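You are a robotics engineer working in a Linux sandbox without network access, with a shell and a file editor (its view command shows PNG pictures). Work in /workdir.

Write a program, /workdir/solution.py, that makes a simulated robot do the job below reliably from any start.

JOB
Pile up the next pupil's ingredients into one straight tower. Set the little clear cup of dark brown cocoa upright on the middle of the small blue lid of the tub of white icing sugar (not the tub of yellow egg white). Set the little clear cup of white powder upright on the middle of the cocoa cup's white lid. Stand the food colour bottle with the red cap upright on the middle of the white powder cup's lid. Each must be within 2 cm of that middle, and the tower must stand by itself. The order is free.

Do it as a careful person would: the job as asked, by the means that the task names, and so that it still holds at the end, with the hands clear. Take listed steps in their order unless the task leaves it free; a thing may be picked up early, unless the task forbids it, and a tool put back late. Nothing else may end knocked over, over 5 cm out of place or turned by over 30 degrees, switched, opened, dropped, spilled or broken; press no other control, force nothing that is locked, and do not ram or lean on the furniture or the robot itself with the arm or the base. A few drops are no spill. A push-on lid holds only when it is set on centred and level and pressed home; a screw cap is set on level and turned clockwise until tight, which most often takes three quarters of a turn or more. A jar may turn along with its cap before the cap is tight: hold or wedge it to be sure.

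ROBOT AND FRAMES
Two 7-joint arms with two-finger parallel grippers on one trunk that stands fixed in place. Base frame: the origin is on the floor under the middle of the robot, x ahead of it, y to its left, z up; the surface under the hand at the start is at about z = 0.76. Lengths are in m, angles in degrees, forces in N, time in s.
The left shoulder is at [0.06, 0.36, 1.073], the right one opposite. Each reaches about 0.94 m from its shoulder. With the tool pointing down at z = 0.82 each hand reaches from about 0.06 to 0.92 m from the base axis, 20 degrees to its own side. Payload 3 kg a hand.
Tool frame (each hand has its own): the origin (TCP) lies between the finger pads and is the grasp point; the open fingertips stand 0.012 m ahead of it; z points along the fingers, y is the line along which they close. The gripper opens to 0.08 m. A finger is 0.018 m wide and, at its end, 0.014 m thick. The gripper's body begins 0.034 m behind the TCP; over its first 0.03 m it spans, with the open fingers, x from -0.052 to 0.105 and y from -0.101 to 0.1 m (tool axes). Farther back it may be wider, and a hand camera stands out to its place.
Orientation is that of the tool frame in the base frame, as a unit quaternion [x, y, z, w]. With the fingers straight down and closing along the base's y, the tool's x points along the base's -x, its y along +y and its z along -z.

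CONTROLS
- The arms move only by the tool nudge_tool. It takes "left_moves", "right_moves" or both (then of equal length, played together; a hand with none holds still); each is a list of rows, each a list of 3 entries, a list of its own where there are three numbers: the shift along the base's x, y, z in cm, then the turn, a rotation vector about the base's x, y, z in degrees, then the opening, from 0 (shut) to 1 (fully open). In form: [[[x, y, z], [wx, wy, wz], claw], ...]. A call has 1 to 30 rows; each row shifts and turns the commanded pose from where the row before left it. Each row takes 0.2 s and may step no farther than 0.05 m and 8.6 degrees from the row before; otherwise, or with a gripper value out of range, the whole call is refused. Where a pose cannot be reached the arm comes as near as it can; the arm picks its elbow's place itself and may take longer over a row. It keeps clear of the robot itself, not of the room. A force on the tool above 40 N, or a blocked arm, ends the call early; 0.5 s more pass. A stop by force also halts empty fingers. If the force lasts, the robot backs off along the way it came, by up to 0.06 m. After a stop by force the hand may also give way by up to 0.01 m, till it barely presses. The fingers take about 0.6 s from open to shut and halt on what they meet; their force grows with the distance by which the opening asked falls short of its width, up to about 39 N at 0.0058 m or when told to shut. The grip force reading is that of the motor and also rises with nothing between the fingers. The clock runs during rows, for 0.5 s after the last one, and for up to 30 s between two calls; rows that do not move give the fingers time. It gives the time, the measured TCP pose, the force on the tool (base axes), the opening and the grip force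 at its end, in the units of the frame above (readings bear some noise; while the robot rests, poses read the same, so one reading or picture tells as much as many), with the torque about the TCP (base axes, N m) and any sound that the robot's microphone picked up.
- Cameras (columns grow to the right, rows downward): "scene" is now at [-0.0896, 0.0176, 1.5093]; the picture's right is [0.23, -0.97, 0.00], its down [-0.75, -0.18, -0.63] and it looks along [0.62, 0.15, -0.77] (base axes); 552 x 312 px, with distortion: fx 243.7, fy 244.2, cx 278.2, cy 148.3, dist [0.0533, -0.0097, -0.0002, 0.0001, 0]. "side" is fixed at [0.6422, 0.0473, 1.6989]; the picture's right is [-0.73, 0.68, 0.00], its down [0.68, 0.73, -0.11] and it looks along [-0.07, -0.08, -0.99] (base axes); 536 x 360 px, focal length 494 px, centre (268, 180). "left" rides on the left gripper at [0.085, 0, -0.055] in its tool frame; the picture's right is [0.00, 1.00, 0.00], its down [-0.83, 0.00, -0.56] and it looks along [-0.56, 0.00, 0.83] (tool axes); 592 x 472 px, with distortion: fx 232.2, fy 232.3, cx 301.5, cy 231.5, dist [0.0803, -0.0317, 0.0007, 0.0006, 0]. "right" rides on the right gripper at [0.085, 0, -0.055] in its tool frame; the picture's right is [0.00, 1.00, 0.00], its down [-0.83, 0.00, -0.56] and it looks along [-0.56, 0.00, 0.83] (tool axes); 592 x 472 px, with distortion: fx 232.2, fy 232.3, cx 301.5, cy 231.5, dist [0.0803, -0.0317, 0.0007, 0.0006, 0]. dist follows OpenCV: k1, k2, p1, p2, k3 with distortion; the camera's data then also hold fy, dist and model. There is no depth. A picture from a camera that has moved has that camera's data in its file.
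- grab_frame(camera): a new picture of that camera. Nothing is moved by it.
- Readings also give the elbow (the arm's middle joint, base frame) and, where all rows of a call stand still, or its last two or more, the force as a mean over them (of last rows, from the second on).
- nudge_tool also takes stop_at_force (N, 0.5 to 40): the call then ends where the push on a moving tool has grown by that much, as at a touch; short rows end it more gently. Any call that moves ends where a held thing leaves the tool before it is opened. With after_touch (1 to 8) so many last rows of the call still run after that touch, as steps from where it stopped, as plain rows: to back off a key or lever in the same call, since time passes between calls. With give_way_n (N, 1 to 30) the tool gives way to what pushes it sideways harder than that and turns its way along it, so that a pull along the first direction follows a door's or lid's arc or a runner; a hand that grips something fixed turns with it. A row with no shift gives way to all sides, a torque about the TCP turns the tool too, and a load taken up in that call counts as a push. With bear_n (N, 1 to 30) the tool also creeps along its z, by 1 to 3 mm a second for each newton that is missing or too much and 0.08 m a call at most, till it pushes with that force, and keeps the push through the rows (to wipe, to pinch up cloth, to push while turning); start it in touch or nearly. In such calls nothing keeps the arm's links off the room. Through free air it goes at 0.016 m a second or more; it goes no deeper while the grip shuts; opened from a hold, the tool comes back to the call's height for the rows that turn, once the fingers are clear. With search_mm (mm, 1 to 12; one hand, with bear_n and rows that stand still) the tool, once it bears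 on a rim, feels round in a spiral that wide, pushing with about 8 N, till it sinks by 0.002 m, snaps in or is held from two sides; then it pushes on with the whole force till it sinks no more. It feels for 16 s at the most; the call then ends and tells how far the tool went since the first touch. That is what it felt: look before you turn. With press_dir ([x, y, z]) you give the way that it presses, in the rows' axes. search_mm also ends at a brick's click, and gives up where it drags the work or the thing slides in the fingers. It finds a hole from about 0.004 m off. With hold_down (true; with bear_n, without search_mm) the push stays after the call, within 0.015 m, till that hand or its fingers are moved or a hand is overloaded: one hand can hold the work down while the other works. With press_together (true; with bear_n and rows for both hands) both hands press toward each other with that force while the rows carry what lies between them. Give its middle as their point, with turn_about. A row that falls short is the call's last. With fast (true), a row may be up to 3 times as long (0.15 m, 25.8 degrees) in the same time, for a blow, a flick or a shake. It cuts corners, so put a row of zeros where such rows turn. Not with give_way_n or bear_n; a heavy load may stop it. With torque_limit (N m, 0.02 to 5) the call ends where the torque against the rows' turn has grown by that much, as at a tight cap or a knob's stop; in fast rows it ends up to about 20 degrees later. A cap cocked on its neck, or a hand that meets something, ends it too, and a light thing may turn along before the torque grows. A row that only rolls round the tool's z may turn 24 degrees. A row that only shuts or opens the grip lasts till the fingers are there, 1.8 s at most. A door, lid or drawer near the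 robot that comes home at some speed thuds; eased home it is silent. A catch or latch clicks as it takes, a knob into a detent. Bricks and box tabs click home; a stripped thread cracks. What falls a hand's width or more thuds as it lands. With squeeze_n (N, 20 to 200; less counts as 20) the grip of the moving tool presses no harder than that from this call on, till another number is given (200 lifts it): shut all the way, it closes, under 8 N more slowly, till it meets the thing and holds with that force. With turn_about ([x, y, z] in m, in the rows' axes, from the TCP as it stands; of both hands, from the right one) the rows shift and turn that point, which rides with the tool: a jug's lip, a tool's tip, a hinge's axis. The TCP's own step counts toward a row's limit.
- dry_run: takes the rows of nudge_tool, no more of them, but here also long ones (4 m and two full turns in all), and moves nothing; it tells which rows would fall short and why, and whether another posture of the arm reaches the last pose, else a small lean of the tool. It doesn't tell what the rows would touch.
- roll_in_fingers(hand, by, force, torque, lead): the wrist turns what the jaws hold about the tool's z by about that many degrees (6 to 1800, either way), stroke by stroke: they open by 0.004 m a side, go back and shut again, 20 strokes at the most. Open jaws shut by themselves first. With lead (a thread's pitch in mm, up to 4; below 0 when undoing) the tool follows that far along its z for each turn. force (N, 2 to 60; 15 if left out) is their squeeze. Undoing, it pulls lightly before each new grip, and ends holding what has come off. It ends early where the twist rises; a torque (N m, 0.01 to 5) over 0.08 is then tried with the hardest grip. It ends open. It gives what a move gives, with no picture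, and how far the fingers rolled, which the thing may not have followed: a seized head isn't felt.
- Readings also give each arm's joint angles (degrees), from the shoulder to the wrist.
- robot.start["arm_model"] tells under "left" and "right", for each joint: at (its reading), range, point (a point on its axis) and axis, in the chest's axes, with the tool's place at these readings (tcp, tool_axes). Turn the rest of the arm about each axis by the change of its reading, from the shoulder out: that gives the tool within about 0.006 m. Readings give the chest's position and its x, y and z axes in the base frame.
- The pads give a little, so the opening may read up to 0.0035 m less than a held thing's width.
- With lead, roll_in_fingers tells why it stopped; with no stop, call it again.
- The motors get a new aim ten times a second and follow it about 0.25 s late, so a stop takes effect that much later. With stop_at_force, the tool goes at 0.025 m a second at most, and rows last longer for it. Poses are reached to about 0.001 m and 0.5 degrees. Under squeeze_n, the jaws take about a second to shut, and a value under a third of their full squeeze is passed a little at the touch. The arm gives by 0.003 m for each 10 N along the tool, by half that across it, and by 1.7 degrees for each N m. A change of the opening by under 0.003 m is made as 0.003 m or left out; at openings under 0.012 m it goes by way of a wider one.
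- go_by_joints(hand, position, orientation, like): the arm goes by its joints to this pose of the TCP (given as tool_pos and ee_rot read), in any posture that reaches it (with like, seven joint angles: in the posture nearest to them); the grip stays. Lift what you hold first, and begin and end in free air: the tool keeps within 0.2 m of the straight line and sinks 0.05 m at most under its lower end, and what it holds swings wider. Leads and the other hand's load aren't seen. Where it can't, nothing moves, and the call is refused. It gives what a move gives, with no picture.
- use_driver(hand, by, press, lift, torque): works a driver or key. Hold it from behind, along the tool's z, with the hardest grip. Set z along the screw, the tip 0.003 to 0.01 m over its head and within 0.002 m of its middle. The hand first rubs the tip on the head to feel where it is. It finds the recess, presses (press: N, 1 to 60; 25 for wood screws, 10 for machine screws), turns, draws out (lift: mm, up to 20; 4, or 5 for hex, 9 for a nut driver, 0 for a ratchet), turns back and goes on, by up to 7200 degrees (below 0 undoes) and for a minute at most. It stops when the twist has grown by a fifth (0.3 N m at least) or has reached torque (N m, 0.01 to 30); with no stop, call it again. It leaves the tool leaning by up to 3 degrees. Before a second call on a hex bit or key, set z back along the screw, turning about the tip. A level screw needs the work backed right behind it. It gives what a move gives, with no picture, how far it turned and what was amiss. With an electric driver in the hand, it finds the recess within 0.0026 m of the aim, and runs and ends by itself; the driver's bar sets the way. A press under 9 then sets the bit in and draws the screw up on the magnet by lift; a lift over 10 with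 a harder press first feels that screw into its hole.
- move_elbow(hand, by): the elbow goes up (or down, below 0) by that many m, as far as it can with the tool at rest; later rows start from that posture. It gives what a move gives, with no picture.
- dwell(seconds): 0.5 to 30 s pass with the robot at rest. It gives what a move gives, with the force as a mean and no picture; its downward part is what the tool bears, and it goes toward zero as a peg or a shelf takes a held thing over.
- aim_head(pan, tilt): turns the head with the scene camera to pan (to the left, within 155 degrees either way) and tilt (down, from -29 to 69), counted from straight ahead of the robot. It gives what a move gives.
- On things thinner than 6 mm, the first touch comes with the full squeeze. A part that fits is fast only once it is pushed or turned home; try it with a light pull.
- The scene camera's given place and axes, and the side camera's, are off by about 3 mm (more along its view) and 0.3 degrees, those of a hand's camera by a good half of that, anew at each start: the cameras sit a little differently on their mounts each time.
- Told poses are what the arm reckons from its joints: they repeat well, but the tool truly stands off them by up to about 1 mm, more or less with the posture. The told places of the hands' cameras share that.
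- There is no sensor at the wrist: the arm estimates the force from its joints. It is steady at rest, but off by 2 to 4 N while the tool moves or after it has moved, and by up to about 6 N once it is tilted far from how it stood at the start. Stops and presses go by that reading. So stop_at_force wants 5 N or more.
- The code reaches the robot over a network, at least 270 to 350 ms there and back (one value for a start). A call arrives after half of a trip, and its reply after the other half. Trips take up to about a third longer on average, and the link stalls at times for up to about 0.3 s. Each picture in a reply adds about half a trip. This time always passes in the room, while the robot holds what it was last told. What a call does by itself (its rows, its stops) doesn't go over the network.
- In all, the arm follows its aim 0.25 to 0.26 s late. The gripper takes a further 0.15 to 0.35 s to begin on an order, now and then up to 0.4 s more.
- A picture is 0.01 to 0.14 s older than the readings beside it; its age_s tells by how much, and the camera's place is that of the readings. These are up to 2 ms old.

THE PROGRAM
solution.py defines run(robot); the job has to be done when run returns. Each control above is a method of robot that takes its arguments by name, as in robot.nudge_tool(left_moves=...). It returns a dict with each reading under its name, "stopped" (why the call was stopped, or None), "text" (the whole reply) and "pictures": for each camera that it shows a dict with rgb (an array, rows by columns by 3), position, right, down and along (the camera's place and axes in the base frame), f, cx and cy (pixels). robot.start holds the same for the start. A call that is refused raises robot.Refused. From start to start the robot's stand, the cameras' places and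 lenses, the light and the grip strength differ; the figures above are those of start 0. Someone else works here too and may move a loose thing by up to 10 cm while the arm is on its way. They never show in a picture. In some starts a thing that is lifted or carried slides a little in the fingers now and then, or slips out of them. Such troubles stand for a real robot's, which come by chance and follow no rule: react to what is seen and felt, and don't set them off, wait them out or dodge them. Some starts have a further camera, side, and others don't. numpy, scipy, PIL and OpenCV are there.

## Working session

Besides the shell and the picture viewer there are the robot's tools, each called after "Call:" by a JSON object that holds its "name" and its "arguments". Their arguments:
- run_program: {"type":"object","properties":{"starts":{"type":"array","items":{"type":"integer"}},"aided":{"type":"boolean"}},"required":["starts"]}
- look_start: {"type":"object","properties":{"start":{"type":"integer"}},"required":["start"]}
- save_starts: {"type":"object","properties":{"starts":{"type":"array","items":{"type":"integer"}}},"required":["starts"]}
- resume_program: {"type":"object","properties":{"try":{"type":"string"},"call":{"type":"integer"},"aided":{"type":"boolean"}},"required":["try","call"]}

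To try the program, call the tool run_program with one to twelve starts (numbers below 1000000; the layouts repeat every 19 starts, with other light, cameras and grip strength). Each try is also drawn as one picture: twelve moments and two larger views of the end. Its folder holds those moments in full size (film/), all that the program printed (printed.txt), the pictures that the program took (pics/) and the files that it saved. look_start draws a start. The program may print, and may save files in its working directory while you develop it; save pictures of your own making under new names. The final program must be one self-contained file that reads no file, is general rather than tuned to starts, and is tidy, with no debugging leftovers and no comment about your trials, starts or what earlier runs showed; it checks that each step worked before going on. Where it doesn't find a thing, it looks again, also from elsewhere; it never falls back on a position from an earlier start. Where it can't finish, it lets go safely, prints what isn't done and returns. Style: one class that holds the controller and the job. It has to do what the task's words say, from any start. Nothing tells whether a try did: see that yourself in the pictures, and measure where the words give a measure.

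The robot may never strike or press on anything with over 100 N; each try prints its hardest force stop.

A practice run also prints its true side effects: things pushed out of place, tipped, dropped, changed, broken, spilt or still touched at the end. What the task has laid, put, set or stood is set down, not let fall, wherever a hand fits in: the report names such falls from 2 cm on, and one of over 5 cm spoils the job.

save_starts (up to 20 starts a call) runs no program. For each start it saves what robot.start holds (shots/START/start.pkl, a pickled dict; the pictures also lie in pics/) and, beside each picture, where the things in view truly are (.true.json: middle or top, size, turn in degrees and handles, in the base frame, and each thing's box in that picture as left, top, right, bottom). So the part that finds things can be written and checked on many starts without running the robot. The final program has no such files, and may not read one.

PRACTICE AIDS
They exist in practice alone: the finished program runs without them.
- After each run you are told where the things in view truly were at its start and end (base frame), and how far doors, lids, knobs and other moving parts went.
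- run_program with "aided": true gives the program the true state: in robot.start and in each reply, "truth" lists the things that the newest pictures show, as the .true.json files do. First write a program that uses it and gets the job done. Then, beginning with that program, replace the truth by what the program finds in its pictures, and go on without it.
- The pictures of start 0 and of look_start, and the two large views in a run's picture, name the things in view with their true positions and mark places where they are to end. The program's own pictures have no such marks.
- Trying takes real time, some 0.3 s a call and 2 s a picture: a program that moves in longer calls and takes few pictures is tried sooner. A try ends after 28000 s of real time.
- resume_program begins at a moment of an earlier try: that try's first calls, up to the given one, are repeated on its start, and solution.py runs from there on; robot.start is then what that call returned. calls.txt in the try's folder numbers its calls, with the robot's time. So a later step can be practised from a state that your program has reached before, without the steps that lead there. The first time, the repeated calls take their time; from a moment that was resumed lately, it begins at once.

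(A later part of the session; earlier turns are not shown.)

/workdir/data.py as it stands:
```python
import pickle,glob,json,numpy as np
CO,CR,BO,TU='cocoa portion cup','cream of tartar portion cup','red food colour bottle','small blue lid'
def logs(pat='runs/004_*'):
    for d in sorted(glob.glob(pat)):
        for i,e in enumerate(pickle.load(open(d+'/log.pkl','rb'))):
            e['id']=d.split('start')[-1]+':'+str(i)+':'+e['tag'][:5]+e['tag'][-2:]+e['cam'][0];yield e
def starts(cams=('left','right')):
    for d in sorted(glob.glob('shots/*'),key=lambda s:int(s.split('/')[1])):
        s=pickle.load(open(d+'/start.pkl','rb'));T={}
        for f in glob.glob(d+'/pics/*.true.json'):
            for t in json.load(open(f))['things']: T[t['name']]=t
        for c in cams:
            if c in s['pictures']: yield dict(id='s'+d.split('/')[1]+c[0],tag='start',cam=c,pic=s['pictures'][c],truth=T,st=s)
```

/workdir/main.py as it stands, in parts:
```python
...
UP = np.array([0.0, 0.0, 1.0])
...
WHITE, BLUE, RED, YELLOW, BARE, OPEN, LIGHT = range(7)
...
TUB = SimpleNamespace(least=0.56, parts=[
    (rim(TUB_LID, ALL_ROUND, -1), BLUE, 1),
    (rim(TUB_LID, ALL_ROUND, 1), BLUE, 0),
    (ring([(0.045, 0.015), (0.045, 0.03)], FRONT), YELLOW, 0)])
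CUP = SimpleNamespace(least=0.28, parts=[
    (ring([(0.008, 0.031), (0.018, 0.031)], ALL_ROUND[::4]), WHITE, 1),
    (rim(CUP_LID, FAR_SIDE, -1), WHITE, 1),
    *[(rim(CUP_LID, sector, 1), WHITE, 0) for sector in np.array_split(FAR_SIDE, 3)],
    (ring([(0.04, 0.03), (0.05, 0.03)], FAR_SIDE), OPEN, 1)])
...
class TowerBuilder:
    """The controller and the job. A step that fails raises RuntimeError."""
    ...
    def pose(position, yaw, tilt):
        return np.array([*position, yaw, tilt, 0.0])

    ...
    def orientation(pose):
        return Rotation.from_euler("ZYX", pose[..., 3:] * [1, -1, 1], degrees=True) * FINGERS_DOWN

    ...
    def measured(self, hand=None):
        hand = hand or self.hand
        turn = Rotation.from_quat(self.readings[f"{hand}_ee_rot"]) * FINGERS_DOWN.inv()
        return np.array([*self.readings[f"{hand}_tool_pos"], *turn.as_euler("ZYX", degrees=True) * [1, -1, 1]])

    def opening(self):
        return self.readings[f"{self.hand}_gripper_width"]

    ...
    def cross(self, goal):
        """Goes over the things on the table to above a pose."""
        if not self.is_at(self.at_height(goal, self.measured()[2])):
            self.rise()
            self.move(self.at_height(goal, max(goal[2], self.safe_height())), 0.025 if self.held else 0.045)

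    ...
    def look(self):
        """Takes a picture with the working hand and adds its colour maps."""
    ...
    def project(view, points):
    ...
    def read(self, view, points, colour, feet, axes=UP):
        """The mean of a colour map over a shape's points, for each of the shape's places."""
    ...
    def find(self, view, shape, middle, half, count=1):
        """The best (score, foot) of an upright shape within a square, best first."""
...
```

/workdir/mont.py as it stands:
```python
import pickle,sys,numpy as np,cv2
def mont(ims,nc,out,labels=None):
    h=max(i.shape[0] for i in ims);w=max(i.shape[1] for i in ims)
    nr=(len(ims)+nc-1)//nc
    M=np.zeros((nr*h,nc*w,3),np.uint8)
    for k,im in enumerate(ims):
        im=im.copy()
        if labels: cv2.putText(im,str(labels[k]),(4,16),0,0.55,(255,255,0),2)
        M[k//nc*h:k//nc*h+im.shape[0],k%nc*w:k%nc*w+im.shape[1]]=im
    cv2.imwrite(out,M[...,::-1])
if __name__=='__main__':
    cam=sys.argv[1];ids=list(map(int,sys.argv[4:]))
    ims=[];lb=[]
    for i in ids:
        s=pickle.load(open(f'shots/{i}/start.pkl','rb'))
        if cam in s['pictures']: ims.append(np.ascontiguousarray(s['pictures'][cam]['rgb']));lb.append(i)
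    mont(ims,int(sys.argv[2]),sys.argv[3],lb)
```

Call:
{"name": "run_program", "arguments": {"starts": [204,205,206,207,208,209,210,211]}}

```text
start 204: the program ran to its end; ended at 161 s after 99 calls; force stops 0; side effects: none; picture: runs/016_start204/film.png
truly, at the start (base frame, m): cocoa portion cup middle [0.8, 0.1, 0.774], turned -90.0 degrees; small blue lid middle [0.62, 0.05, 0.818], turned -90.0 degrees; cream of tartar portion cup middle [0.82, -0.05, 0.774], turned -90.0 degrees; white lid middle [0.8, 0.1, 0.789], turned -90.0 degrees; red food colour bottle middle [0.65, -0.12, 0.801], turned -90.0 degrees; white lid middle [0.82, -0.05, 0.789], turned -90.0 degrees; clamshell lid middle [0.734, 0.425, 1.026], turned to 180.0 degrees (shut 0.0, open 180.0); paper gift bag middle [0.74, 0.431, 0.894]; piping template sheet middle [0.757, 0.434, 0.897], its own corners [[0.722, 0.517, 0.76], [0.789, 0.35, 0.76], [0.781, 0.347, 1.036], [0.713, 0.514, 1.036]], 15% lying open; lid middle [0.65, -0.12, 0.838], turned -90.0 degrees; dial middle [0.72, -0.27, 0.808], turned to 0.0 degrees (shut 0.0, open 355.0); kitchen timer middle [0.72, -0.27, 0.777], turned -100.0 degrees; icing sugar tub middle [0.62, 0.05, 0.788], turned -90.0 degrees; paper gift bag middle [0.951, 0.391, 0.937]; lid middle [0.84, -0.305, 0.838], turned -82.0 degrees; sponge middle [0.67, -0.49, 0.776]
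truly, at the end (base frame, m): cocoa portion cup middle [0.621, 0.052, 0.833], turned -114.0 degrees; small blue lid middle [0.62, 0.05, 0.818], turned -90.0 degrees; cream of tartar portion cup middle [0.618, 0.049, 0.863], turned -63.0 degrees; white lid middle [0.621, 0.052, 0.847], turned -114.0 degrees; red food colour bottle middle [0.618, 0.047, 0.921], turned -95.0 degrees; white lid middle [0.618, 0.049, 0.878], turned -64.0 degrees; clamshell lid middle [0.734, 0.425, 1.026], turned to 180.0 degrees (shut 0.0, open 180.0); paper gift bag middle [0.74, 0.431, 0.894]; piping template sheet middle [0.757, 0.434, 0.897], its own corners [[0.722, 0.517, 0.76], [0.789, 0.35, 0.76], [0.781, 0.347, 1.036], [0.713, 0.514, 1.036]], 15% lying open; sponge middle [0.67, -0.49, 0.776]; lid middle [0.618, 0.047, 0.958], turned -95.0 degrees; dial middle [0.72, -0.27, 0.808], turned to 0.0 degrees (shut 0.0, open 355.0)
truly, parts that move: clamshell lid turns from 0 (shut) to 180 (open) degrees: 180 at the start, 180 to 180 on the way, 180 at the end; dial turns from 0 (shut) to 355 (open) degrees: 0 at the start, 0 to 0 on the way, 0 at the end; white mixer whisk turns from 0 (shut) to 360 (open) degrees: 0 at the start, 0 to 0 on the way, 0 at the end; white mixer planetary hub turns from 0 (shut) to 360 (open) degrees: -0 at the start, -0 to -0 on the way, -0 at the end
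The tower stands.

start 205: the program ran to its end; ended at 231 s after 137 calls; force stops 0; side effects: none; picture: runs/016_start205/film.png
truly, at the start (base frame, m): cocoa portion cup middle [0.75, 0.1, 0.774], turned -90.0 degrees; small blue lid middle [0.57, 0.05, 0.818], turned -90.0 degrees; cream of tartar portion cup middle [0.77, -0.05, 0.774], turned -90.0 degrees; white lid middle [0.75, 0.1, 0.789], turned -90.0 degrees; red food colour bottle middle [0.6, -0.12, 0.801], turned -90.0 degrees; white lid middle [0.77, -0.05, 0.789], turned -90.0 degrees; lid middle [0.6, -0.12, 0.838], turned -90.0 degrees; dial middle [0.67, -0.27, 0.808], turned to 0.0 degrees (shut 0.0, open 355.0); clamshell lid middle [0.684, 0.425, 1.026], turned to 180.0 degrees (shut 0.0, open 180.0); kitchen timer middle [0.67, -0.27, 0.777], turned -100.0 degrees; paper gift bag middle [0.69, 0.431, 0.894]; piping template sheet middle [0.707, 0.434, 0.897], its own corners [[0.672, 0.517, 0.76], [0.739, 0.35, 0.76], [0.731, 0.347, 1.036], [0.663, 0.514, 1.036]], 15% lying open; icing sugar tub middle [0.57, 0.05, 0.788], turned -90.0 degrees; clear clamshell box middle [0.686, 0.426, 0.846], turned 112.0 degrees; lid middle [0.79, -0.305, 0.838], turned -82.0 degrees; green food colour bottle middle [0.79, -0.305, 0.801], turned -82.0 degrees
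truly, at the end (base frame, m): cocoa portion cup middle [0.569, 0.05, 0.833], turned -145.0 degrees; small blue lid middle [0.57, 0.05, 0.818], turned -90.0 degrees; cream of tartar portion cup middle [0.57, 0.051, 0.864], turned -75.0 degrees; white lid middle [0.569, 0.05, 0.847], turned -145.0 degrees; red food colour bottle middle [0.568, 0.052, 0.921], turned -70.0 degrees; white lid middle [0.57, 0.051, 0.878], turned -75.0 degrees; clamshell lid middle [0.684, 0.425, 1.026], turned to 180.0 degrees (shut 0.0, open 180.0); paper gift bag middle [0.69, 0.431, 0.894]; piping template sheet middle [0.707, 0.434, 0.897], its own corners [[0.672, 0.517, 0.76], [0.739, 0.35, 0.76], [0.731, 0.347, 1.036], [0.663, 0.514, 1.036]], 15% lying open; clear clamshell box middle [0.686, 0.426, 0.846], turned 112.0 degrees; sponge middle [0.62, -0.49, 0.776]; lid middle [0.568, 0.052, 0.958], turned -70.0 degrees; dial middle [0.67, -0.27, 0.808], turned to 0.0 degrees (shut 0.0, open 355.0); kitchen timer middle [0.67, -0.27, 0.777], turned -100.0 degrees; kitchen scale tare button middle [0.684, -0.485, 0.779], slid to -0.0 (shut 0.0, open 0.002)
truly, parts that move: dial turns from 0 (shut) to 355 (open) degrees: 0 at the start, 0 to 0 on the way, 0 at the end; clamshell lid turns from 0 (shut) to 180 (open) degrees: 180 at the start, 180 to 180 on the way, 180 at the end; clamshell lid turns from 0 (shut) to 180 (open) degrees: 180 at the start, 180 to 180 on the way, 180 at the end; clamshell lid turns from 0 (shut) to 180 (open) degrees: 180 at the start, 180 to 180 on the way, 180 at the end; kitchen scale tare button slides from 0 (shut) to 2 (open) mm: -0 at the start, -0 to -0 on the way, -0 at the end; white mixer whisk turns from 0 (shut) to 360 (open) degrees: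 0 at the start, 0 to 0 on the way, 0 at the end; white mixer planetary hub turns from 0 (shut) to 360 (open) degrees: -0 at the start, -0 to -0 on the way, -0 at the end
Setback: the red food colour bottle slipped out of the fingers
Setback: stopped in row 4 (right hand): the held thing left the tool; the commanded pose is now the measured one
The tower stands.

start 206: the program ran to its end; ended at 174 s after 97 calls; force stops 0; side effects: none; picture: runs/016_start206/film.png
truly, at the start (base frame, m): cocoa portion cup middle [0.75, 0.1, 0.774], turned -90.0 degrees; small blue lid middle [0.57, 0.05, 0.818], turned -90.0 degrees; cream of tartar portion cup middle [0.77, -0.05, 0.774], turned -90.0 degrees; white lid middle [0.75, 0.1, 0.789], turned -90.0 degrees; red food colour bottle middle [0.6, -0.12, 0.801], turned -90.0 degrees; white lid middle [0.77, -0.05, 0.789], turned -90.0 degrees; lid middle [0.6, -0.12, 0.838], turned -90.0 degrees; clamshell lid middle [0.684, 0.425, 1.026], turned to 180.0 degrees (shut 0.0, open 180.0); paper gift bag middle [0.69, 0.431, 0.894]; piping template sheet middle [0.707, 0.434, 0.897], its own corners [[0.672, 0.517, 0.76], [0.739, 0.35, 0.76], [0.731, 0.347, 1.036], [0.663, 0.514, 1.036]], 15% lying open; dial middle [0.67, -0.27, 0.808], turned to 0.0 degrees (shut 0.0, open 355.0); kitchen timer middle [0.67, -0.27, 0.777], turned -100.0 degrees; icing sugar tub middle [0.57, 0.05, 0.788], turned -90.0 degrees; paper gift bag middle [0.901, 0.391, 0.937]; lid middle [0.79, -0.305, 0.838], turned -82.0 degrees; green food colour bottle middle [0.79, -0.305, 0.801], turned -82.0 degrees
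truly, at the end (base frame, m): cocoa portion cup middle [0.568, 0.054, 0.833], turned 154.0 degrees; small blue lid middle [0.57, 0.05, 0.818], turned -90.0 degrees; cream of tartar portion cup middle [0.568, 0.052, 0.864], turned -74.0 degrees; white lid middle [0.568, 0.054, 0.847], turned 154.0 degrees; red food colour bottle middle [0.569, 0.051, 0.921], turned -96.0 degrees; white lid middle [0.568, 0.052, 0.878], turned -74.0 degrees; clamshell lid middle [0.684, 0.425, 1.026], turned to 180.0 degrees (shut 0.0, open 180.0); paper gift bag middle [0.69, 0.431, 0.894]; piping template sheet middle [0.707, 0.434, 0.897], its own corners [[0.672, 0.517, 0.76], [0.739, 0.35, 0.76], [0.731, 0.347, 1.036], [0.663, 0.514, 1.036]], 15% lying open; sponge middle [0.62, -0.49, 0.776]; lid middle [0.569, 0.05, 0.958], turned -96.0 degrees; dial middle [0.67, -0.27, 0.808], turned to 0.0 degrees (shut 0.0, open 355.0); kitchen timer middle [0.67, -0.27, 0.777], turned -100.0 degrees; kitchen scale tare button middle [0.684, -0.485, 0.779], slid to -0.0 (shut 0.0, open 0.002)
truly, parts that move: clamshell lid turns from 0 (shut) to 180 (open) degrees: 180 at the start, 180 to 180 on the way, 180 at the end; dial turns from 0 (shut) to 355 (open) degrees: 0 at the start, 0 to 0 on the way, 0 at the end; kitchen scale tare button slides from 0 (shut) to 2 (open) mm: -0 at the start, -0 to -0 on the way, -0 at the end; white mixer whisk turns from 0 (shut) to 360 (open) degrees: 0 at the start, 0 to 0 on the way, 0 at the end; white mixer planetary hub turns from 0 (shut) to 360 (open) degrees: -0 at the start, -0 to -0 on the way, -0 at the end
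The tower stands.

start 207: the program ran to its end; ended at 182 s after 105 calls; force stops 0; side effects: none; picture: runs/016_start207/film.png
truly, at the start (base frame, m): cocoa portion cup middle [0.75, 0.1, 0.774], turned -90.0 degrees; small blue lid middle [0.57, 0.05, 0.818], turned -90.0 degrees; cream of tartar portion cup middle [0.77, -0.05, 0.774], turned -90.0 degrees; white lid middle [0.75, 0.1, 0.789], turned -90.0 degrees; red food colour bottle middle [0.6, -0.12, 0.801], turned -90.0 degrees; white lid middle [0.77, -0.05, 0.789], turned -90.0 degrees; icing sugar tub middle [0.57, 0.05, 0.788], turned -90.0 degrees; lid middle [0.6, -0.12, 0.838], turned -90.0 degrees; dial middle [0.67, -0.27, 0.808], turned to 0.0 degrees (shut 0.0, open 355.0); lid middle [0.79, -0.305, 0.838], turned -82.0 degrees; kitchen timer middle [0.67, -0.27, 0.777], turned -100.0 degrees; clamshell lid middle [0.683, 0.425, 1.026], turned to 180.0 degrees (shut 0.0, open 180.0); paper gift bag middle [0.69, 0.431, 0.894]; lid middle [0.85, -0.25, 0.838], turned -74.0 degrees; piping template sheet middle [0.707, 0.434, 0.897], its own corners [[0.672, 0.517, 0.76], [0.739, 0.35, 0.76], [0.731, 0.347, 1.036], [0.663, 0.514, 1.036]], 15% lying open; green food colour bottle middle [0.79, -0.305, 0.801], turned -82.0 degrees
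truly, at the end (base frame, m): cocoa portion cup middle [0.568, 0.051, 0.833], turned -145.0 degrees; small blue lid middle [0.57, 0.05, 0.818], turned -90.0 degrees; cream of tartar portion cup middle [0.564, 0.047, 0.864], turned -75.0 degrees; white lid middle [0.568, 0.051, 0.847], turned -145.0 degrees; red food colour bottle middle [0.561, 0.042, 0.921], turned -73.0 degrees; white lid middle [0.564, 0.047, 0.878], turned -75.0 degrees; clamshell lid middle [0.683, 0.425, 1.026], turned to 180.0 degrees (shut 0.0, open 180.0); paper gift bag middle [0.69, 0.431, 0.894]; piping template sheet middle [0.707, 0.434, 0.897], its own corners [[0.672, 0.517, 0.76], [0.739, 0.35, 0.76], [0.731, 0.347, 1.036], [0.663, 0.514, 1.036]], 15% lying open; sponge middle [0.62, -0.49, 0.776]; lid middle [0.561, 0.042, 0.958], turned -73.0 degrees; dial middle [0.67, -0.27, 0.808], turned to 0.0 degrees (shut 0.0, open 355.0); kitchen timer middle [0.67, -0.27, 0.777], turned -100.0 degrees; kitchen scale tare button middle [0.684, -0.485, 0.779], slid to -0.0 (shut 0.0, open 0.002)
truly, parts that move: dial turns from 0 (shut) to 355 (open) degrees: 0 at the start, 0 to 0 on the way, 0 at the end; clamshell lid turns from 0 (shut) to 180 (open) degrees: 180 at the start, 180 to 180 on the way, 180 at the end; clamshell lid turns from 0 (shut) to 180 (open) degrees: 180 at the start, 180 to 180 on the way, 180 at the end; clamshell lid turns from 0 (shut) to 180 (open) degrees: 180 at the start, 180 to 180 on the way, 180 at the end; kitchen scale tare button slides from 0 (shut) to 2 (open) mm: -0 at the start, -0 to -0 on the way, -0 at the end; white mixer whisk turns from 0 (shut) to 360 (open) degrees: 0 at the start, 0 to 0 on the way, 0 at the end; white mixer planetary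 hub turns from 0 (shut) to 360 (open) degrees: -0 at the start, -0 to -0 on the way, -0 at the end
Setback: the tub under the tower is not where it was looked for
Setback: the tub under the tower is not where it was looked for
The tower stands.

start 208: the program ran to its end; ended at 160 s after 97 calls; force stops 0; side effects: none; picture: runs/016_start208/film.png
truly, at the start (base frame, m): cocoa portion cup middle [0.75, 0.1, 0.774], turned -90.0 degrees; small blue lid middle [0.57, 0.05, 0.818], turned -90.0 degrees; cream of tartar portion cup middle [0.77, -0.05, 0.774], turned -90.0 degrees; white lid middle [0.75, 0.1, 0.789], turned -90.0 degrees; red food colour bottle middle [0.6, -0.12, 0.801], turned -90.0 degrees; white lid middle [0.77, -0.05, 0.789], turned -90.0 degrees; lid middle [0.6, -0.12, 0.838], turned -90.0 degrees; clamshell lid middle [0.684, 0.425, 1.026], turned to 180.0 degrees (shut 0.0, open 180.0); paper gift bag middle [0.69, 0.431, 0.894]; piping template sheet middle [0.707, 0.434, 0.897], its own corners [[0.672, 0.517, 0.76], [0.739, 0.35, 0.76], [0.731, 0.347, 1.036], [0.663, 0.514, 1.036]], 15% lying open; dial middle [0.67, -0.27, 0.808], turned to 0.0 degrees (shut 0.0, open 355.0); kitchen timer middle [0.67, -0.27, 0.777], turned -100.0 degrees; icing sugar tub middle [0.57, 0.05, 0.788], turned -90.0 degrees; lid middle [0.79, -0.305, 0.838], turned -82.0 degrees; paper gift bag middle [0.901, 0.391, 0.937]; green food colour bottle middle [0.79, -0.305, 0.801], turned -82.0 degrees
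truly, at the end (base frame, m): cocoa portion cup middle [0.57, 0.047, 0.833], turned -145.0 degrees; small blue lid middle [0.57, 0.05, 0.818], turned -90.0 degrees; cream of tartar portion cup middle [0.571, 0.05, 0.864], turned -74.0 degrees; white lid middle [0.57, 0.047, 0.847], turned -145.0 degrees; red food colour bottle middle [0.571, 0.049, 0.921], turned -95.0 degrees; white lid middle [0.571, 0.05, 0.878], turned -74.0 degrees; clamshell lid middle [0.684, 0.425, 1.026], turned to 180.0 degrees (shut 0.0, open 180.0); paper gift bag middle [0.69, 0.431, 0.894]; piping template sheet middle [0.707, 0.434, 0.897], its own corners [[0.672, 0.517, 0.76], [0.739, 0.35, 0.76], [0.731, 0.347, 1.036], [0.663, 0.514, 1.036]], 15% lying open; sponge middle [0.62, -0.49, 0.776]; lid middle [0.571, 0.049, 0.958], turned -95.0 degrees; dial middle [0.67, -0.27, 0.808], turned to 0.0 degrees (shut 0.0, open 355.0); kitchen timer middle [0.67, -0.27, 0.777], turned -100.0 degrees; kitchen scale tare button middle [0.684, -0.485, 0.779], slid to -0.0 (shut 0.0, open 0.002)
truly, parts that move: clamshell lid turns from 0 (shut) to 180 (open) degrees: 180 at the start, 180 to 180 on the way, 180 at the end; dial turns from 0 (shut) to 355 (open) degrees: 0 at the start, 0 to 0 on the way, 0 at the end; kitchen scale tare button slides from 0 (shut) to 2 (open) mm: -0 at the start, -0 to -0 on the way, -0 at the end; white mixer whisk turns from 0 (shut) to 360 (open) degrees: 0 at the start, 0 to 0 on the way, 0 at the end
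The tower stands.

start 209: the program ran to its end; ended at 228 s after 139 calls; force stops 0; side effects: none; picture: runs/016_start209/film.png
truly, at the start (base frame, m): cocoa portion cup middle [0.75, 0.05, 0.774], turned -90.0 degrees; small blue lid middle [0.57, 0.0, 0.818], turned -90.0 degrees; cream of tartar portion cup middle [0.77, -0.1, 0.774], turned -90.0 degrees; white lid middle [0.75, 0.05, 0.789], turned -90.0 degrees; red food colour bottle middle [0.6, -0.17, 0.801], turned -90.0 degrees; white lid middle [0.77, -0.1, 0.789], turned -90.0 degrees; lid middle [0.6, -0.17, 0.838], turned -90.0 degrees; paper gift bag middle [0.69, 0.381, 0.894]; dial middle [0.67, -0.32, 0.808], turned to 0.0 degrees (shut 0.0, open 355.0); kitchen timer middle [0.67, -0.32, 0.777], turned -100.0 degrees; icing sugar tub middle [0.57, 0.0, 0.788], turned -90.0 degrees; lid middle [0.79, -0.355, 0.838], turned -82.0 degrees; green food colour bottle middle [0.79, -0.355, 0.801], turned -82.0 degrees; lid middle [0.85, -0.3, 0.838], turned -74.0 degrees; lid middle [0.85, -0.355, 0.838], turned -66.0 degrees; blue food colour bottle middle [0.85, -0.3, 0.801], turned -74.0 degrees
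truly, at the end (base frame, m): cocoa portion cup middle [0.57, -0.002, 0.833], turned -101.0 degrees; small blue lid middle [0.57, 0.0, 0.818], turned -90.0 degrees; cream of tartar portion cup middle [0.57, -0.001, 0.864], turned -75.0 degrees; white lid middle [0.57, -0.002, 0.847], turned -101.0 degrees; red food colour bottle middle [0.568, 0.0, 0.921], turned -98.0 degrees; white lid middle [0.57, -0.001, 0.878], turned -75.0 degrees; clamshell lid middle [0.684, 0.375, 1.026], turned to 180.0 degrees (shut 0.0, open 180.0); paper gift bag middle [0.69, 0.381, 0.894]; piping template sheet middle [0.707, 0.384, 0.897], its own corners [[0.672, 0.467, 0.76], [0.739, 0.3, 0.76], [0.731, 0.297, 1.036], [0.663, 0.464, 1.036]], 15% lying open; dial middle [0.67, -0.32, 0.808], turned to 0.0 degrees (shut 0.0, open 355.0); sponge middle [0.62, -0.54, 0.776]; kitchen timer middle [0.67, -0.32, 0.777], turned -100.0 degrees; lid middle [0.568, 0.0, 0.958], turned -98.0 degrees; kitchen scale tare button middle [0.684, -0.535, 0.779], slid to -0.0 (shut 0.0, open 0.002)
truly, parts that move: dial turns from 0 (shut) to 355 (open) degrees: 0 at the start, 0 to 0 on the way, 0 at the end; clamshell lid turns from 0 (shut) to 180 (open) degrees: 180 at the start, 180 to 180 on the way, 180 at the end; kitchen scale tare button slides from 0 (shut) to 2 (open) mm: -0 at the start, -0 to -0 on the way, -0 at the end; white mixer whisk turns from 0 (shut) to 360 (open) degrees: 0 at the start, 0 to 0 on the way, 0 at the end; white mixer planetary hub turns from 0 (shut) to 360 (open) degrees: -0 at the start, -0 to -0 on the way, -0 at the end
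Setback: the red food colour bottle slipped out of the fingers
Setback: the red food colour bottle slid in the fingers
The tower stands.

start 210: the program ran to its end; ended at 160 s after 97 calls; force stops 0; side effects: none; picture: runs/016_start210/film.png
truly, at the start (base frame, m): cocoa portion cup middle [0.7, 0.1, 0.774], turned -90.0 degrees; small blue lid middle [0.52, 0.05, 0.818], turned -90.0 degrees; cream of tartar portion cup middle [0.72, -0.05, 0.774], turned -90.0 degrees; white lid middle [0.7, 0.1, 0.789], turned -90.0 degrees; red food colour bottle middle [0.55, -0.12, 0.801], turned -90.0 degrees; white lid middle [0.72, -0.05, 0.789], turned -90.0 degrees; clamshell lid middle [0.634, 0.425, 1.026], turned to 180.0 degrees (shut 0.0, open 180.0); lid middle [0.55, -0.12, 0.838], turned -90.0 degrees; paper gift bag middle [0.64, 0.431, 0.894]; piping template sheet middle [0.657, 0.434, 0.897], its own corners [[0.622, 0.517, 0.76], [0.689, 0.35, 0.76], [0.681, 0.347, 1.036], [0.613, 0.514, 1.036]], 15% lying open; dial middle [0.62, -0.27, 0.808], turned to 0.0 degrees (shut 0.0, open 355.0); kitchen timer middle [0.62, -0.27, 0.777], turned -100.0 degrees; lid middle [0.74, -0.305, 0.838], turned -82.0 degrees; lid middle [0.8, -0.25, 0.838], turned -74.0 degrees; green food colour bottle middle [0.74, -0.305, 0.801], turned -82.0 degrees; lid middle [0.8, -0.305, 0.838], turned -66.0 degrees
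truly, at the end (base frame, m): cocoa portion cup middle [0.521, 0.051, 0.833], turned -132.0 degrees; small blue lid middle [0.52, 0.05, 0.818], turned -90.0 degrees; cream of tartar portion cup middle [0.523, 0.052, 0.864], turned -73.0 degrees; white lid middle [0.521, 0.051, 0.847], turned -132.0 degrees; red food colour bottle middle [0.525, 0.051, 0.921], turned -93.0 degrees; white lid middle [0.523, 0.052, 0.878], turned -73.0 degrees; clamshell lid middle [0.634, 0.425, 1.026], turned to 180.0 degrees (shut 0.0, open 180.0); paper gift bag middle [0.64, 0.431, 0.894]; piping template sheet middle [0.657, 0.434, 0.897], its own corners [[0.622, 0.517, 0.76], [0.689, 0.35, 0.76], [0.681, 0.347, 1.036], [0.613, 0.514, 1.036]], 15% lying open; sponge middle [0.57, -0.49, 0.776]; dial middle [0.62, -0.27, 0.808], turned to 0.0 degrees (shut 0.0, open 355.0); lid middle [0.525, 0.051, 0.958], turned -93.0 degrees; kitchen timer middle [0.62, -0.27, 0.777], turned -100.0 degrees; kitchen scale tare button middle [0.634, -0.485, 0.779], slid to -0.0 (shut 0.0, open 0.002); lid middle [0.74, -0.305, 0.838], turned -82.0 degrees
truly, parts that move: clamshell lid turns from 0 (shut) to 180 (open) degrees: 180 at the start, 180 to 180 on the way, 180 at the end; dial turns from 0 (shut) to 355 (open) degrees: 0 at the start, 0 to 0 on the way, 0 at the end; kitchen scale tare button slides from 0 (shut) to 2 (open) mm: -0 at the start, -0 to -0 on the way, -0 at the end; white mixer whisk turns from 0 (shut) to 360 (open) degrees: 0 at the start, 0 to 0 on the way, 0 at the end; white mixer planetary hub turns from 0 (shut) to 360 (open) degrees: -0 at the start, -0 to -0 on the way, -0 at the end
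The tower stands.

start 211: the program ran to its end; ended at 165 s after 97 calls; force stops 0; side effects: none; picture: runs/016_start211/film.png
truly, at the start (base frame, m): cocoa portion cup middle [0.8, 0.1, 0.774], turned -90.0 degrees; small blue lid middle [0.62, 0.05, 0.818], turned -90.0 degrees; cream of tartar portion cup middle [0.82, -0.05, 0.774], turned -90.0 degrees; white lid middle [0.8, 0.1, 0.789], turned -90.0 degrees; red food colour bottle middle [0.65, -0.12, 0.801], turned -90.0 degrees; white lid middle [0.82, -0.05, 0.789], turned -90.0 degrees; icing sugar tub middle [0.62, 0.05, 0.788], turned -90.0 degrees; lid middle [0.65, -0.12, 0.838], turned -90.0 degrees; clamshell lid middle [0.734, 0.425, 1.026], turned to 180.0 degrees (shut 0.0, open 180.0); dial middle [0.72, -0.27, 0.808], turned to 0.0 degrees (shut 0.0, open 355.0); paper gift bag middle [0.74, 0.431, 0.894]; piping template sheet middle [0.757, 0.434, 0.897], its own corners [[0.722, 0.517, 0.76], [0.789, 0.35, 0.76], [0.781, 0.347, 1.036], [0.713, 0.514, 1.036]], 15% lying open; kitchen timer middle [0.72, -0.27, 0.777], turned -100.0 degrees; lid middle [0.84, -0.305, 0.838], turned -82.0 degrees; sponge middle [0.67, -0.49, 0.776]; green food colour bottle middle [0.84, -0.305, 0.801], turned -82.0 degrees
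truly, at the end (base frame, m): cocoa portion cup middle [0.619, 0.051, 0.833], turned -40.0 degrees; small blue lid middle [0.62, 0.05, 0.818], turned -90.0 degrees; cream of tartar portion cup middle [0.62, 0.052, 0.864], turned -61.0 degrees; white lid middle [0.619, 0.051, 0.847], turned -40.0 degrees; red food colour bottle middle [0.619, 0.05, 0.921], turned -104.0 degrees; white lid middle [0.62, 0.052, 0.878], turned -61.0 degrees; clamshell lid middle [0.734, 0.425, 1.026], turned to 180.0 degrees (shut 0.0, open 180.0); paper gift bag middle [0.74, 0.431, 0.894]; piping template sheet middle [0.757, 0.434, 0.897], its own corners [[0.722, 0.517, 0.76], [0.789, 0.35, 0.76], [0.781, 0.347, 1.036], [0.713, 0.514, 1.036]], 15% lying open; sponge middle [0.67, -0.49, 0.776]; lid middle [0.619, 0.05, 0.958], turned -104.0 degrees; dial middle [0.72, -0.27, 0.808], turned to 0.0 degrees (shut 0.0, open 355.0)
truly, parts that move: clamshell lid turns from 0 (shut) to 180 (open) degrees: 180 at the start, 180 to 180 on the way, 180 at the end; dial turns from 0 (shut) to 355 (open) degrees: 0 at the start, 0 to 0 on the way, 0 at the end; white mixer whisk turns from 0 (shut) to 360 (open) degrees: 0 at the start, 0 to 0 on the way, 0 at the end; white mixer planetary hub turns from 0 (shut) to 360 (open) degrees: -0 at the start, -0 to -0 on the way, -0 at the end
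The tower stands.
```

```bash
cd /workdir; grep -vE "nudge|check_hold" runs/016_start207/dev.log | cut -c1-170 | sed -e 's/ ([0-9.]*s)//' -e 's/  */ /g'
```

```text
[11.4] look pic 1 right at [ 0.5608 -0.0804 1.0706 9.9842 0.01 0.1142]
[11.4] find TUB near [0.64 0. 0.76] 0.44: 0.89 [0.5683 0.0487 0.76 ]
[11.4] check_tower done 0 laid 0 offsets [0. 0. 0. 0. 0. 0. 0. 0.]
[11.4] find CUP near [0.64 0. 0.76] 0.44: 0.47 [0.752 0.0993 0.76 ]; 0.42 [ 0.774 -0.053 0.76 ]
[14.5] look pic 2 right at [ 0.6331 -0.0618 0.8991 53.5355 9.7955 0.0681]
[14.5] find CUP near [0.752 0.0993 0.76 ] 0.02: 0.36 [0.7587 0.107 0.76 ]
[14.5] inspect_cup 0.34 [0.7587 0.107 0.76 ]
[17.0] look pic 3 right at [ 0.5897 -0.1321 0.8994 22.924 10.3302 0.1305]
[17.0] find CUP near [ 0.774 -0.053 0.76 ] 0.02: 0.50 [ 0.779 -0.049 0.76 ]
[17.0] inspect_cup 0.56 [ 0.779 -0.049 0.76 ]
[27.2] look pic 4 left at [ 0.702 0.1263 0.9302 -19.9827 9.944 -0.2295]
[27.2] find CUP near [0.7587 0.107 0.76 ] 0.024: 0.74 [0.751 0.0967 0.76 ]
[27.2] choose [ 0.751 0.0967 0.7778 -5.8589 0. 0. ]
[31.3] look pic 5 left at [ 0.7512 0.0964 0.8262 -5.9594 0.1144 0.006 ]
[31.3] find CUP near [0.751 0.0967 0.76 ] 0.012: 0.82 [0.7524 0.098 0.76 ]
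[43.3] choose [ 0.5683 0.0487 0.8368 -61.4847 0. 0. ]
[46.2] look pic 6 left at [ 0.5675 0.0485 0.8987 -61.3379 0.0986 0.0585]
[46.2] find TUB near [0.5683 0.0487 0.76 ] 0.12: 0.80 [0.569 0.0484 0.76 ]
[71.4] look pic 7 right at [ 0.5612 -0.0797 1.069 9.756 -0.0947 0.2382]
[71.4] find TUB near [0.64 0. 0.76] 0.44: 0.86 [0.569 0.049 0.76 ]
[74.4] look pic 8 right at [ 0.6038 0.0783 0.901 38.9366 -5.1116 -0.0166]
[74.4] find TUB near [0.569 0.049 0.76 ] 0.03: 0.68 [0.572 0.0463 0.76 ]
[74.4] find CUP near [0.572 0.0463 0.819 ] 0.036: 0.50 [0.5687 0.0483 0.819 ]
[74.4] check_tower done 1 laid 1 offsets [ 0. 0. -0.0033 0.002 0. 0. 0. 0. ]
[74.4] find CUP near [0.64 0. 0.76] 0.44: 0.42 [ 0.775 -0.0533 0.76 ]
[77.8] look pic 9 right at [ 0.7194 -0.0755 0.9299 23.6193 9.7697 0.1853]
[77.8] find CUP near [ 0.775 -0.0533 0.76 ] 0.024: 0.61 [ 0.7717 -0.0519 0.76 ]
[77.8] choose [ 0.7717 -0.0519 0.7778 23.4081 10. 0. ]
[81.6] look pic 10 right at [ 0.7705 -0.0501 0.8249 23.6193 9.7697 0.1853]
[81.6] find CUP near [ 0.7717 -0.0519 0.76 ] 0.012: 0.52 [ 0.7744 -0.0505 0.76 ]
[94.2] choose [ 0.5687 0.0483 0.8668 38.4339 10. 0. ]
[97.5] look pic 11 right at [ 0.5682 0.0481 0.9016 38.4232 10.1215 0.117 ]
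[97.5] find TUB near [0.572 0.0463 0.76 ] 0.12: 0.58 [0.5696 0.0461 0.76 ]
[114.2] look pic 12 right at [ 0.5596 -0.0807 1.0695 9.9842 -0.2284 0.0199]
[114.2] find TUB near [0.64 0. 0.76] 0.44: 0.67 [0.5683 0.048 0.76 ]
[116.7] look pic 13 right at [ 0.6026 0.0753 0.932 39.0767 -5.4072 -0.1499]
[116.7] find TUB near [0.5683 0.048 0.76 ] 0.03: 
[116.7] check_tower RAISED RuntimeError('the tub under the tower is not where it was looked for')
[119.3] look pic 14 right at [ 0.4997 0.0294 1.0692 14.9319 0.0298 0.2271]
[119.3] find TUB near [0.64 0. 0.76] 0.44: 0.66 [0.569 0.047 0.76 ]
[122.3] look pic 15 right at [ 0.5922 0.0852 0.9318 59.0306 -5.4469 -0.0788]
[122.3] find TUB near [0.569 0.047 0.76 ] 0.03: 
[122.3] check_tower RAISED RuntimeError('the tub under the tower is not where it was looked for')
[126.3] look pic 16 right at [ 0.5601 -0.2498 1.0697 5.1583 -0. 0. ]
[126.3] find TUB near [0.64 0. 0.76] 0.44: 0.72 [0.5683 0.0507 0.76 ]
[130.2] look pic 17 right at [ 0.6114 0.0635 0.9327 19.1392 -5.0885 0.1604]
[130.2] find TUB near [0.5683 0.0507 0.76 ] 0.03: 0.65 [0.5703 0.0471 0.76 ]
[130.2] find CUP near [0.5703 0.0471 0.819 ] 0.036: 
[130.2] find CUP near [0.567 0.0491 0.849 ] 0.036: 0.47 [0.564 0.0451 0.849 ]
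[130.2] check_tower done 2 laid 2 offsets [ 0. 0. -0.0033 0.002 -0.0063 -0.002 0. 0. ]
[130.2] find BOTTLE near [0.64 0. 0.76] 0.44: 0.70 [ 0.6 -0.1203 0.76 ]
[130.2] find_lying 
[133.8] look pic 18 right at [ 0.5406 -0.1238 0.9864 4.0254 9.8699 -0.0026]
[133.8] find BOTTLE near [ 0.6 -0.1203 0.76 ] 0.024: 0.85 [ 0.6003 -0.1226 0.76 ]
[133.8] choose [ 0.6003 -0.1226 0.8345 23.72 0. 0. ]
[138.5] look pic 19 right at [ 0.6002 -0.1226 0.8816 23.9012 -0.1359 -0.0884]
[138.5] find BOTTLE near [ 0.6003 -0.1226 0.76 ] 0.012: 0.95 [ 0.6033 -0.1209 0.76 ]
[147.6] look pic 20 right at [ 0.6037 -0.1212 0.8362 23.7655 -0. 0. ]
[149.8] look pic 21 right at [ 0.6034 -0.1218 0.8498 23.7655 -0.1121 0.0236]
[153.3] look pic 22 right at [ 0.6031 -0.1216 0.9892 23.7655 -0.1121 0.0236]
[153.3] choose [ 0.564 0.0451 0.9535 38.5817 0. 0. ]
[156.6] look pic 23 right at [ 0.5635 0.0448 0.9894 38.645 -0. 0. ]
[156.6] find TUB near [0.5703 0.0471 0.76 ] 0.12: 0.63 [0.5699 0.0464 0.76 ]
[173.8] look pic 24 right at [ 0.5599 -0.2505 1.0691 5.1593 -0.3279 0.3589]
[173.8] find TUB near [0.64 0. 0.76] 0.44: 0.73 [0.568 0.0507 0.76 ]
[176.8] look pic 25 right at [ 0.5479 0.0444 1.0172 18.8986 -5.3728 -0.1521]
[176.8] find TUB near [0.568 0.0507 0.76 ] 0.03: 0.65 [0.5696 0.0467 0.76 ]
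[176.8] find CUP near [0.5696 0.0467 0.819 ] 0.036: 
[176.8] find CUP near [0.5663 0.0487 0.849 ] 0.036: 
[176.8] find BOTTLE near [0.5633 0.0447 0.879 ] 0.036: 0.99 [0.5646 0.0407 0.879 ]
[176.8] check_tower done 3 laid 3 offsets [ 0. 0. -0.0033 0.002 -0.0063 -0.002 -0.005 -0.006 ]
```

```bash
cd /workdir && ls runs/016_start207/pics | grep -E "png" | tr '\n' ' '; python - <<'EOF'
import glob,cv2
from mont import mont
fs=[f for f in sorted(glob.glob('/workdir/runs/016_start207/pics/*.png')) if '/000_' not in f]
sel=[fs[i-1] for i in (2,8,10,13,17,23)]
mont([cv2.imread(f)[...,::-1] for f in sel],3,'/workdir/v/m.png',['2','8','10','13','17','23'])
EOF
```

```text
000_left.png 000_right.png 000_scene.png 000_side.png 009_right.png 011_right.png 014_right.png 020_left.png 025_left.png 036_left.png 052_right.png 054_right.png 057_right.png 061_right.png 072_right.png 083_right.png 085_right.png 088_right.png 090_right.png 093_right.png 095_right.png 098_right.png 102_right.png 107_right.png 109_right.png 112_right.png 115_right.png 126_right.png 128_right.png 
```

View /workdir/v/m.png

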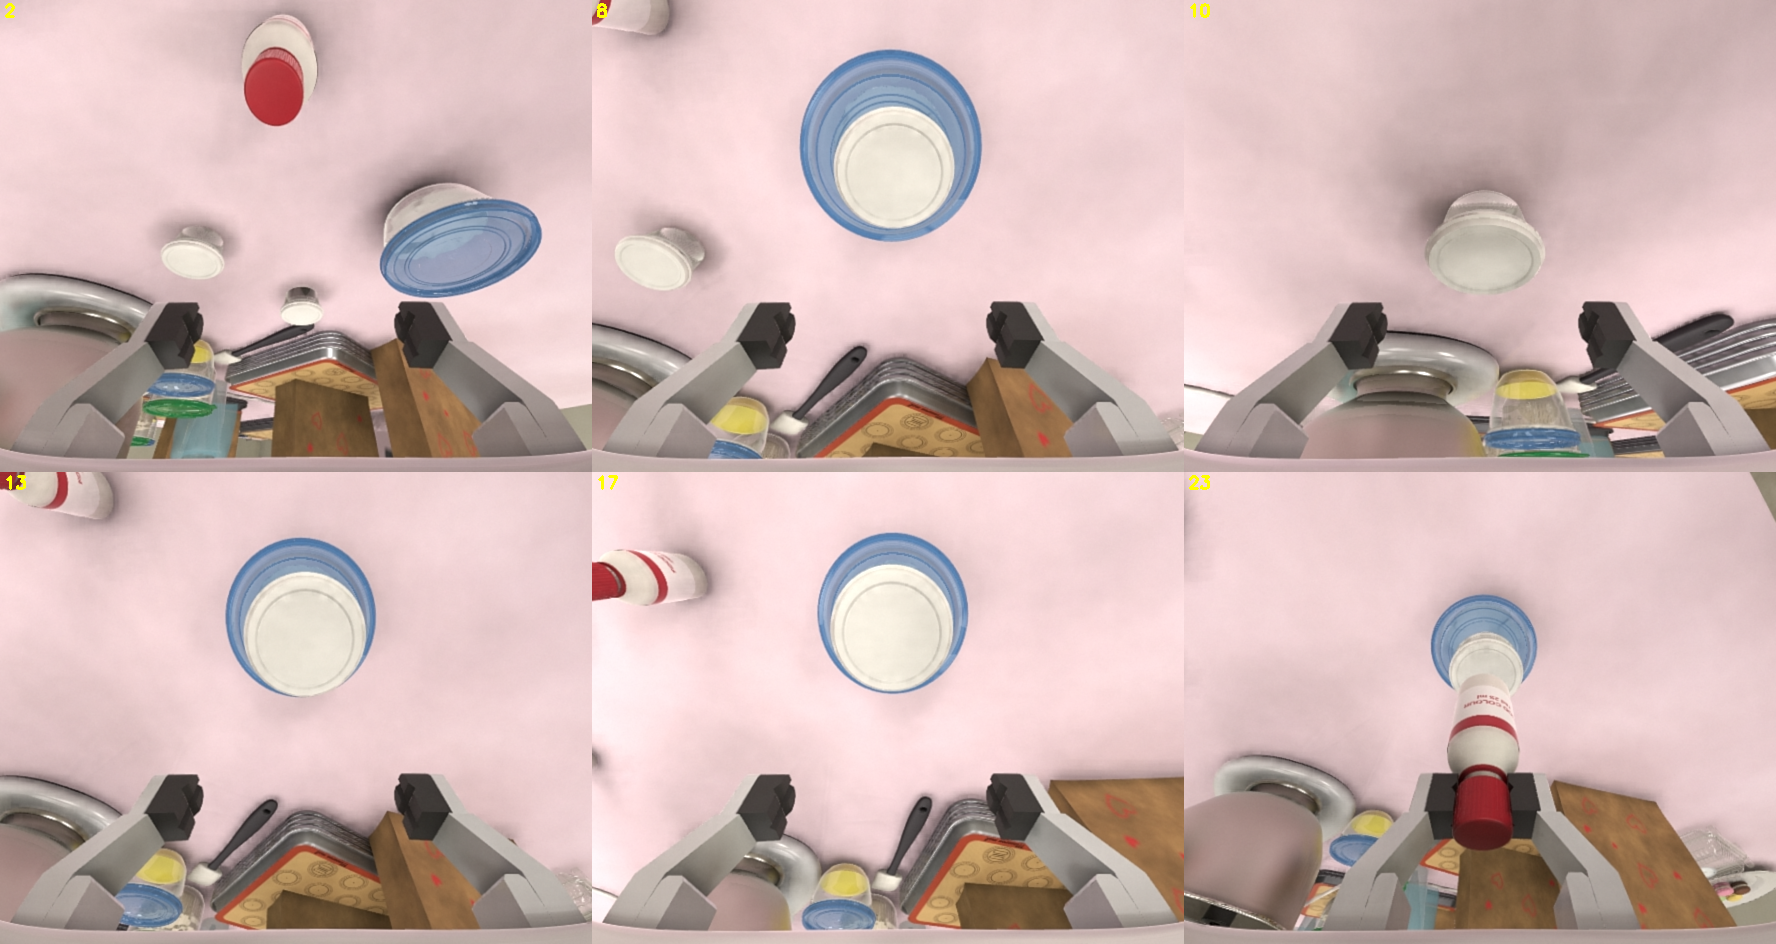

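```bash
cd /workdir && cat off.py; cat runs/016_start207/pics/054_right.json
```

```text
import numpy as np,cv2,os,collections,importlib
import main as M
from main import *
from data import *
GAIN=float(os.environ.get('GAIN',1));NOISE=float(os.environ.get('NOISE',0));BLUR=float(os.environ.get('BLUR',0))
class Fake:
    Refused=KeyError
    def __init__(s,e): s.start=e['st'];s.e=e
    def grab_frame(s,camera):
        p=dict(s.e['pic']);im=p['rgb'].astype(np.float32)
        if BLUR: im=cv2.GaussianBlur(im,(0,0),BLUR)
        p['rgb']=np.clip(im*GAIN+np.random.randn(*im.shape)*NOISE,0,255)
        return {**s.e['st'],'pictures':{camera:p}}
    def dry_run(s,**k): return {'text':'ok'}
B={}
def ev(e):
    k=e['id'].split(':')[0]
    if k not in B: B.clear();B[k]=TowerBuilder(Fake(e))
    b=B[k];b.robot.e=e;b.hand=e['cam'];return b,b.look()
{"position": [0.542, 0.0267, 0.9634], "right": [-0.6274, 0.7787, 0.0004], "down": [0.6806, 0.5481, 0.486], "along": [0.3782, 0.3052, -0.874], "f": 232.2, "cx": 301.5, "cy": 231.5, "fy": 232.3, "dist": [0.0803, -0.0317, 0.0007, 0.0006, 0], "model": "radial", "age_s": 0.068}
```

```bash
cd /workdir && cat > rp.py <<'EOF'
"""replay of a dev run's pictures"""
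import numpy as np,cv2,glob,json,re,os
import main as M
from main import *
from mont import mont
class Fake:
    Refused=KeyError
    def __init__(s):
        s.start={}
        for h in ('left','right'):
            s.start.update({h+'_tool_pos':[0,0,0],h+'_ee_rot':[0,1,0,0],h+'_gripper_width':.08})
    def grab_frame(s,camera): return {'pictures':{camera:s.pic}}
    def dry_run(s,**k): return {'text':'ok'}
def replay(d,gain=1,noise=0):
    """yields (n, builder, view, following log lines)"""
    fs=[f for f in sorted(glob.glob(d+'/pics/*.png')) if '/000_' not in f]
    L=open(d+'/dev.log').read().split('\n');b=TowerBuilder(Fake());w={'left':.08,'right':.08};n=0
    for i,l in enumerate(L):
        m=re.search(r'nudge \S+ (\w+) .* w (\S+) g',l)
        if m: w[m[1]]=float(m[2])
        m=re.search(r'look \S+ pic (\d+) (\w+) at \[(.*)\]',l)
        if not m: continue
        h=m[2];pose=np.array(m[3].split(),float);f=fs[n];n+=1
        p={k:(np.array(v) if isinstance(v,list) else v) for k,v in json.load(open(f[:-3]+'json')).items()}
        p['rgb']=cv2.imread(f)[...,::-1]
        if gain!=1 or noise: p['rgb']=np.clip(p['rgb']*gain+np.random.randn(*p['rgb'].shape)*noise,0,255)
        b.robot.pic=p;b.hand=h
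        b.readings.update({h+'_tool_pos':pose[:3],h+'_ee_rot':b.orientation(pose).as_quat(),h+'_gripper_width':w[h]})
        b.views=b.views[-8:]
        rest=[]
        for k in L[i+1:]:
            if ' look ' in k: break
            rest.append(k)
        yield n,b,b.look(),rest
def overlay(b,v,shape,foot,colour=None,scale=3,half=110):
    im=np.array(v['rgb'],np.uint8) if colour is None else np.repeat((np.nan_to_num(v['maps'][colour],nan=.5)*255).astype(np.uint8)[...,None],3,2)
    im=cv2.resize(im,None,fx=scale,fy=scale,interpolation=cv2.INTER_CUBIC)
    side=np.cross(UP,v['position']-foot);side/=np.linalg.norm(side);A=np.array([np.cross(side,UP),side,UP]);allp=[]
    for pts,c,want in shape.parts:
        x,y=b.project(v,foot+pts@A);allp.append(np.c_[x,y])
        for xx,yy in zip(x,y): cv2.circle(im,(int((xx+.5)*scale),int((yy+.5)*scale)),1,(0,160,0) if want else (255,0,0),-1)
    cx,cy=(np.vstack(allp).mean(0)*scale).astype(int);h=half*scale
    im=np.pad(im,((h,h),(h,h),(0,0)))
    return im[cy:cy+2*h,cx:cx+2*h]
def parts(b,v,shape,foot): return [round(float(1-abs(w-b.read(v,p,c,foot)[0])),2) for p,c,w in shape.parts]
EOF
python - <<'EOF'
from rp import *
ims=[]
for n,b,v,_ in replay('runs/016_start207'):
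    if n==8:
        for sh,f,c in ((TUB,[.572,.0463,.76],BLUE),(CUP,[.5687,.0483,.819],WHITE)):
            f=np.array(f);print(n,parts(b,v,sh,f));ims+=[overlay(b,v,sh,f,None,2),overlay(b,v,sh,f,c,2)]
        for sh,f in ((TUB,[.572,.0463,.76]),(CUP,[.5687,.0483,.819])):
            for dz in (-.006,-.003,0,.003,.006): print(dz,b.find(v,sh,np.array(f)+[0,0,dz],.01))
    if n==10:
        f=np.array([.7744,-.0505,.76]);print(n,parts(b,v,CUP,f));ims+=[overlay(b,v,CUP,f,None,2),overlay(b,v,CUP,f,WHITE,2)]
        for dz in (-.006,-.003,0,.003,.006): print(dz,b.find(v,CUP,np.array(f)+[0,0,dz],.01))
mont(ims,3,'v/m.png',['']*9)
EOF
```

```text
8 [1.0, 0.68, 1.0]
8 [1.0, 1.0, 0.74, 1.0, 0.68, 0.98]
-0.006 []
-0.003 []
0 [(np.float64(0.6775122748480903), array([0.572 , 0.0463, 0.76  ]))]
0.003 [(np.float64(0.9379641788977164), array([0.5693, 0.0466, 0.763 ]))]
0.006 [(np.float64(1.0), array([0.569, 0.046, 0.766]))]
-0.006 []
-0.003 [(np.float64(0.3438134227615703), array([0.571 , 0.0503, 0.816 ]))]
0 [(np.float64(0.495045322656367), array([0.5687, 0.0483, 0.819 ]))]
0.003 [(np.float64(0.714331088945542), array([0.5671, 0.048 , 0.822 ]))]
0.006 [(np.float64(0.9845340471617007), array([0.5664, 0.0466, 0.825 ]))]
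10 [1.0, 0.98, 0.8, 0.99, 0.67, 1.0]
-0.006 []
-0.003 [(np.float64(0.3011076214244187), array([ 0.7794, -0.0478,  0.757 ]))]
0 [(np.float64(0.5233578020170685), array([ 0.7744, -0.0505,  0.76  ]))]
0.003 [(np.float64(0.8335556010045633), array([ 0.7694, -0.0525,  0.763 ]))]
0.006 [(np.float64(0.9519670005428669), array([ 0.765 , -0.0545,  0.766 ]))]
```

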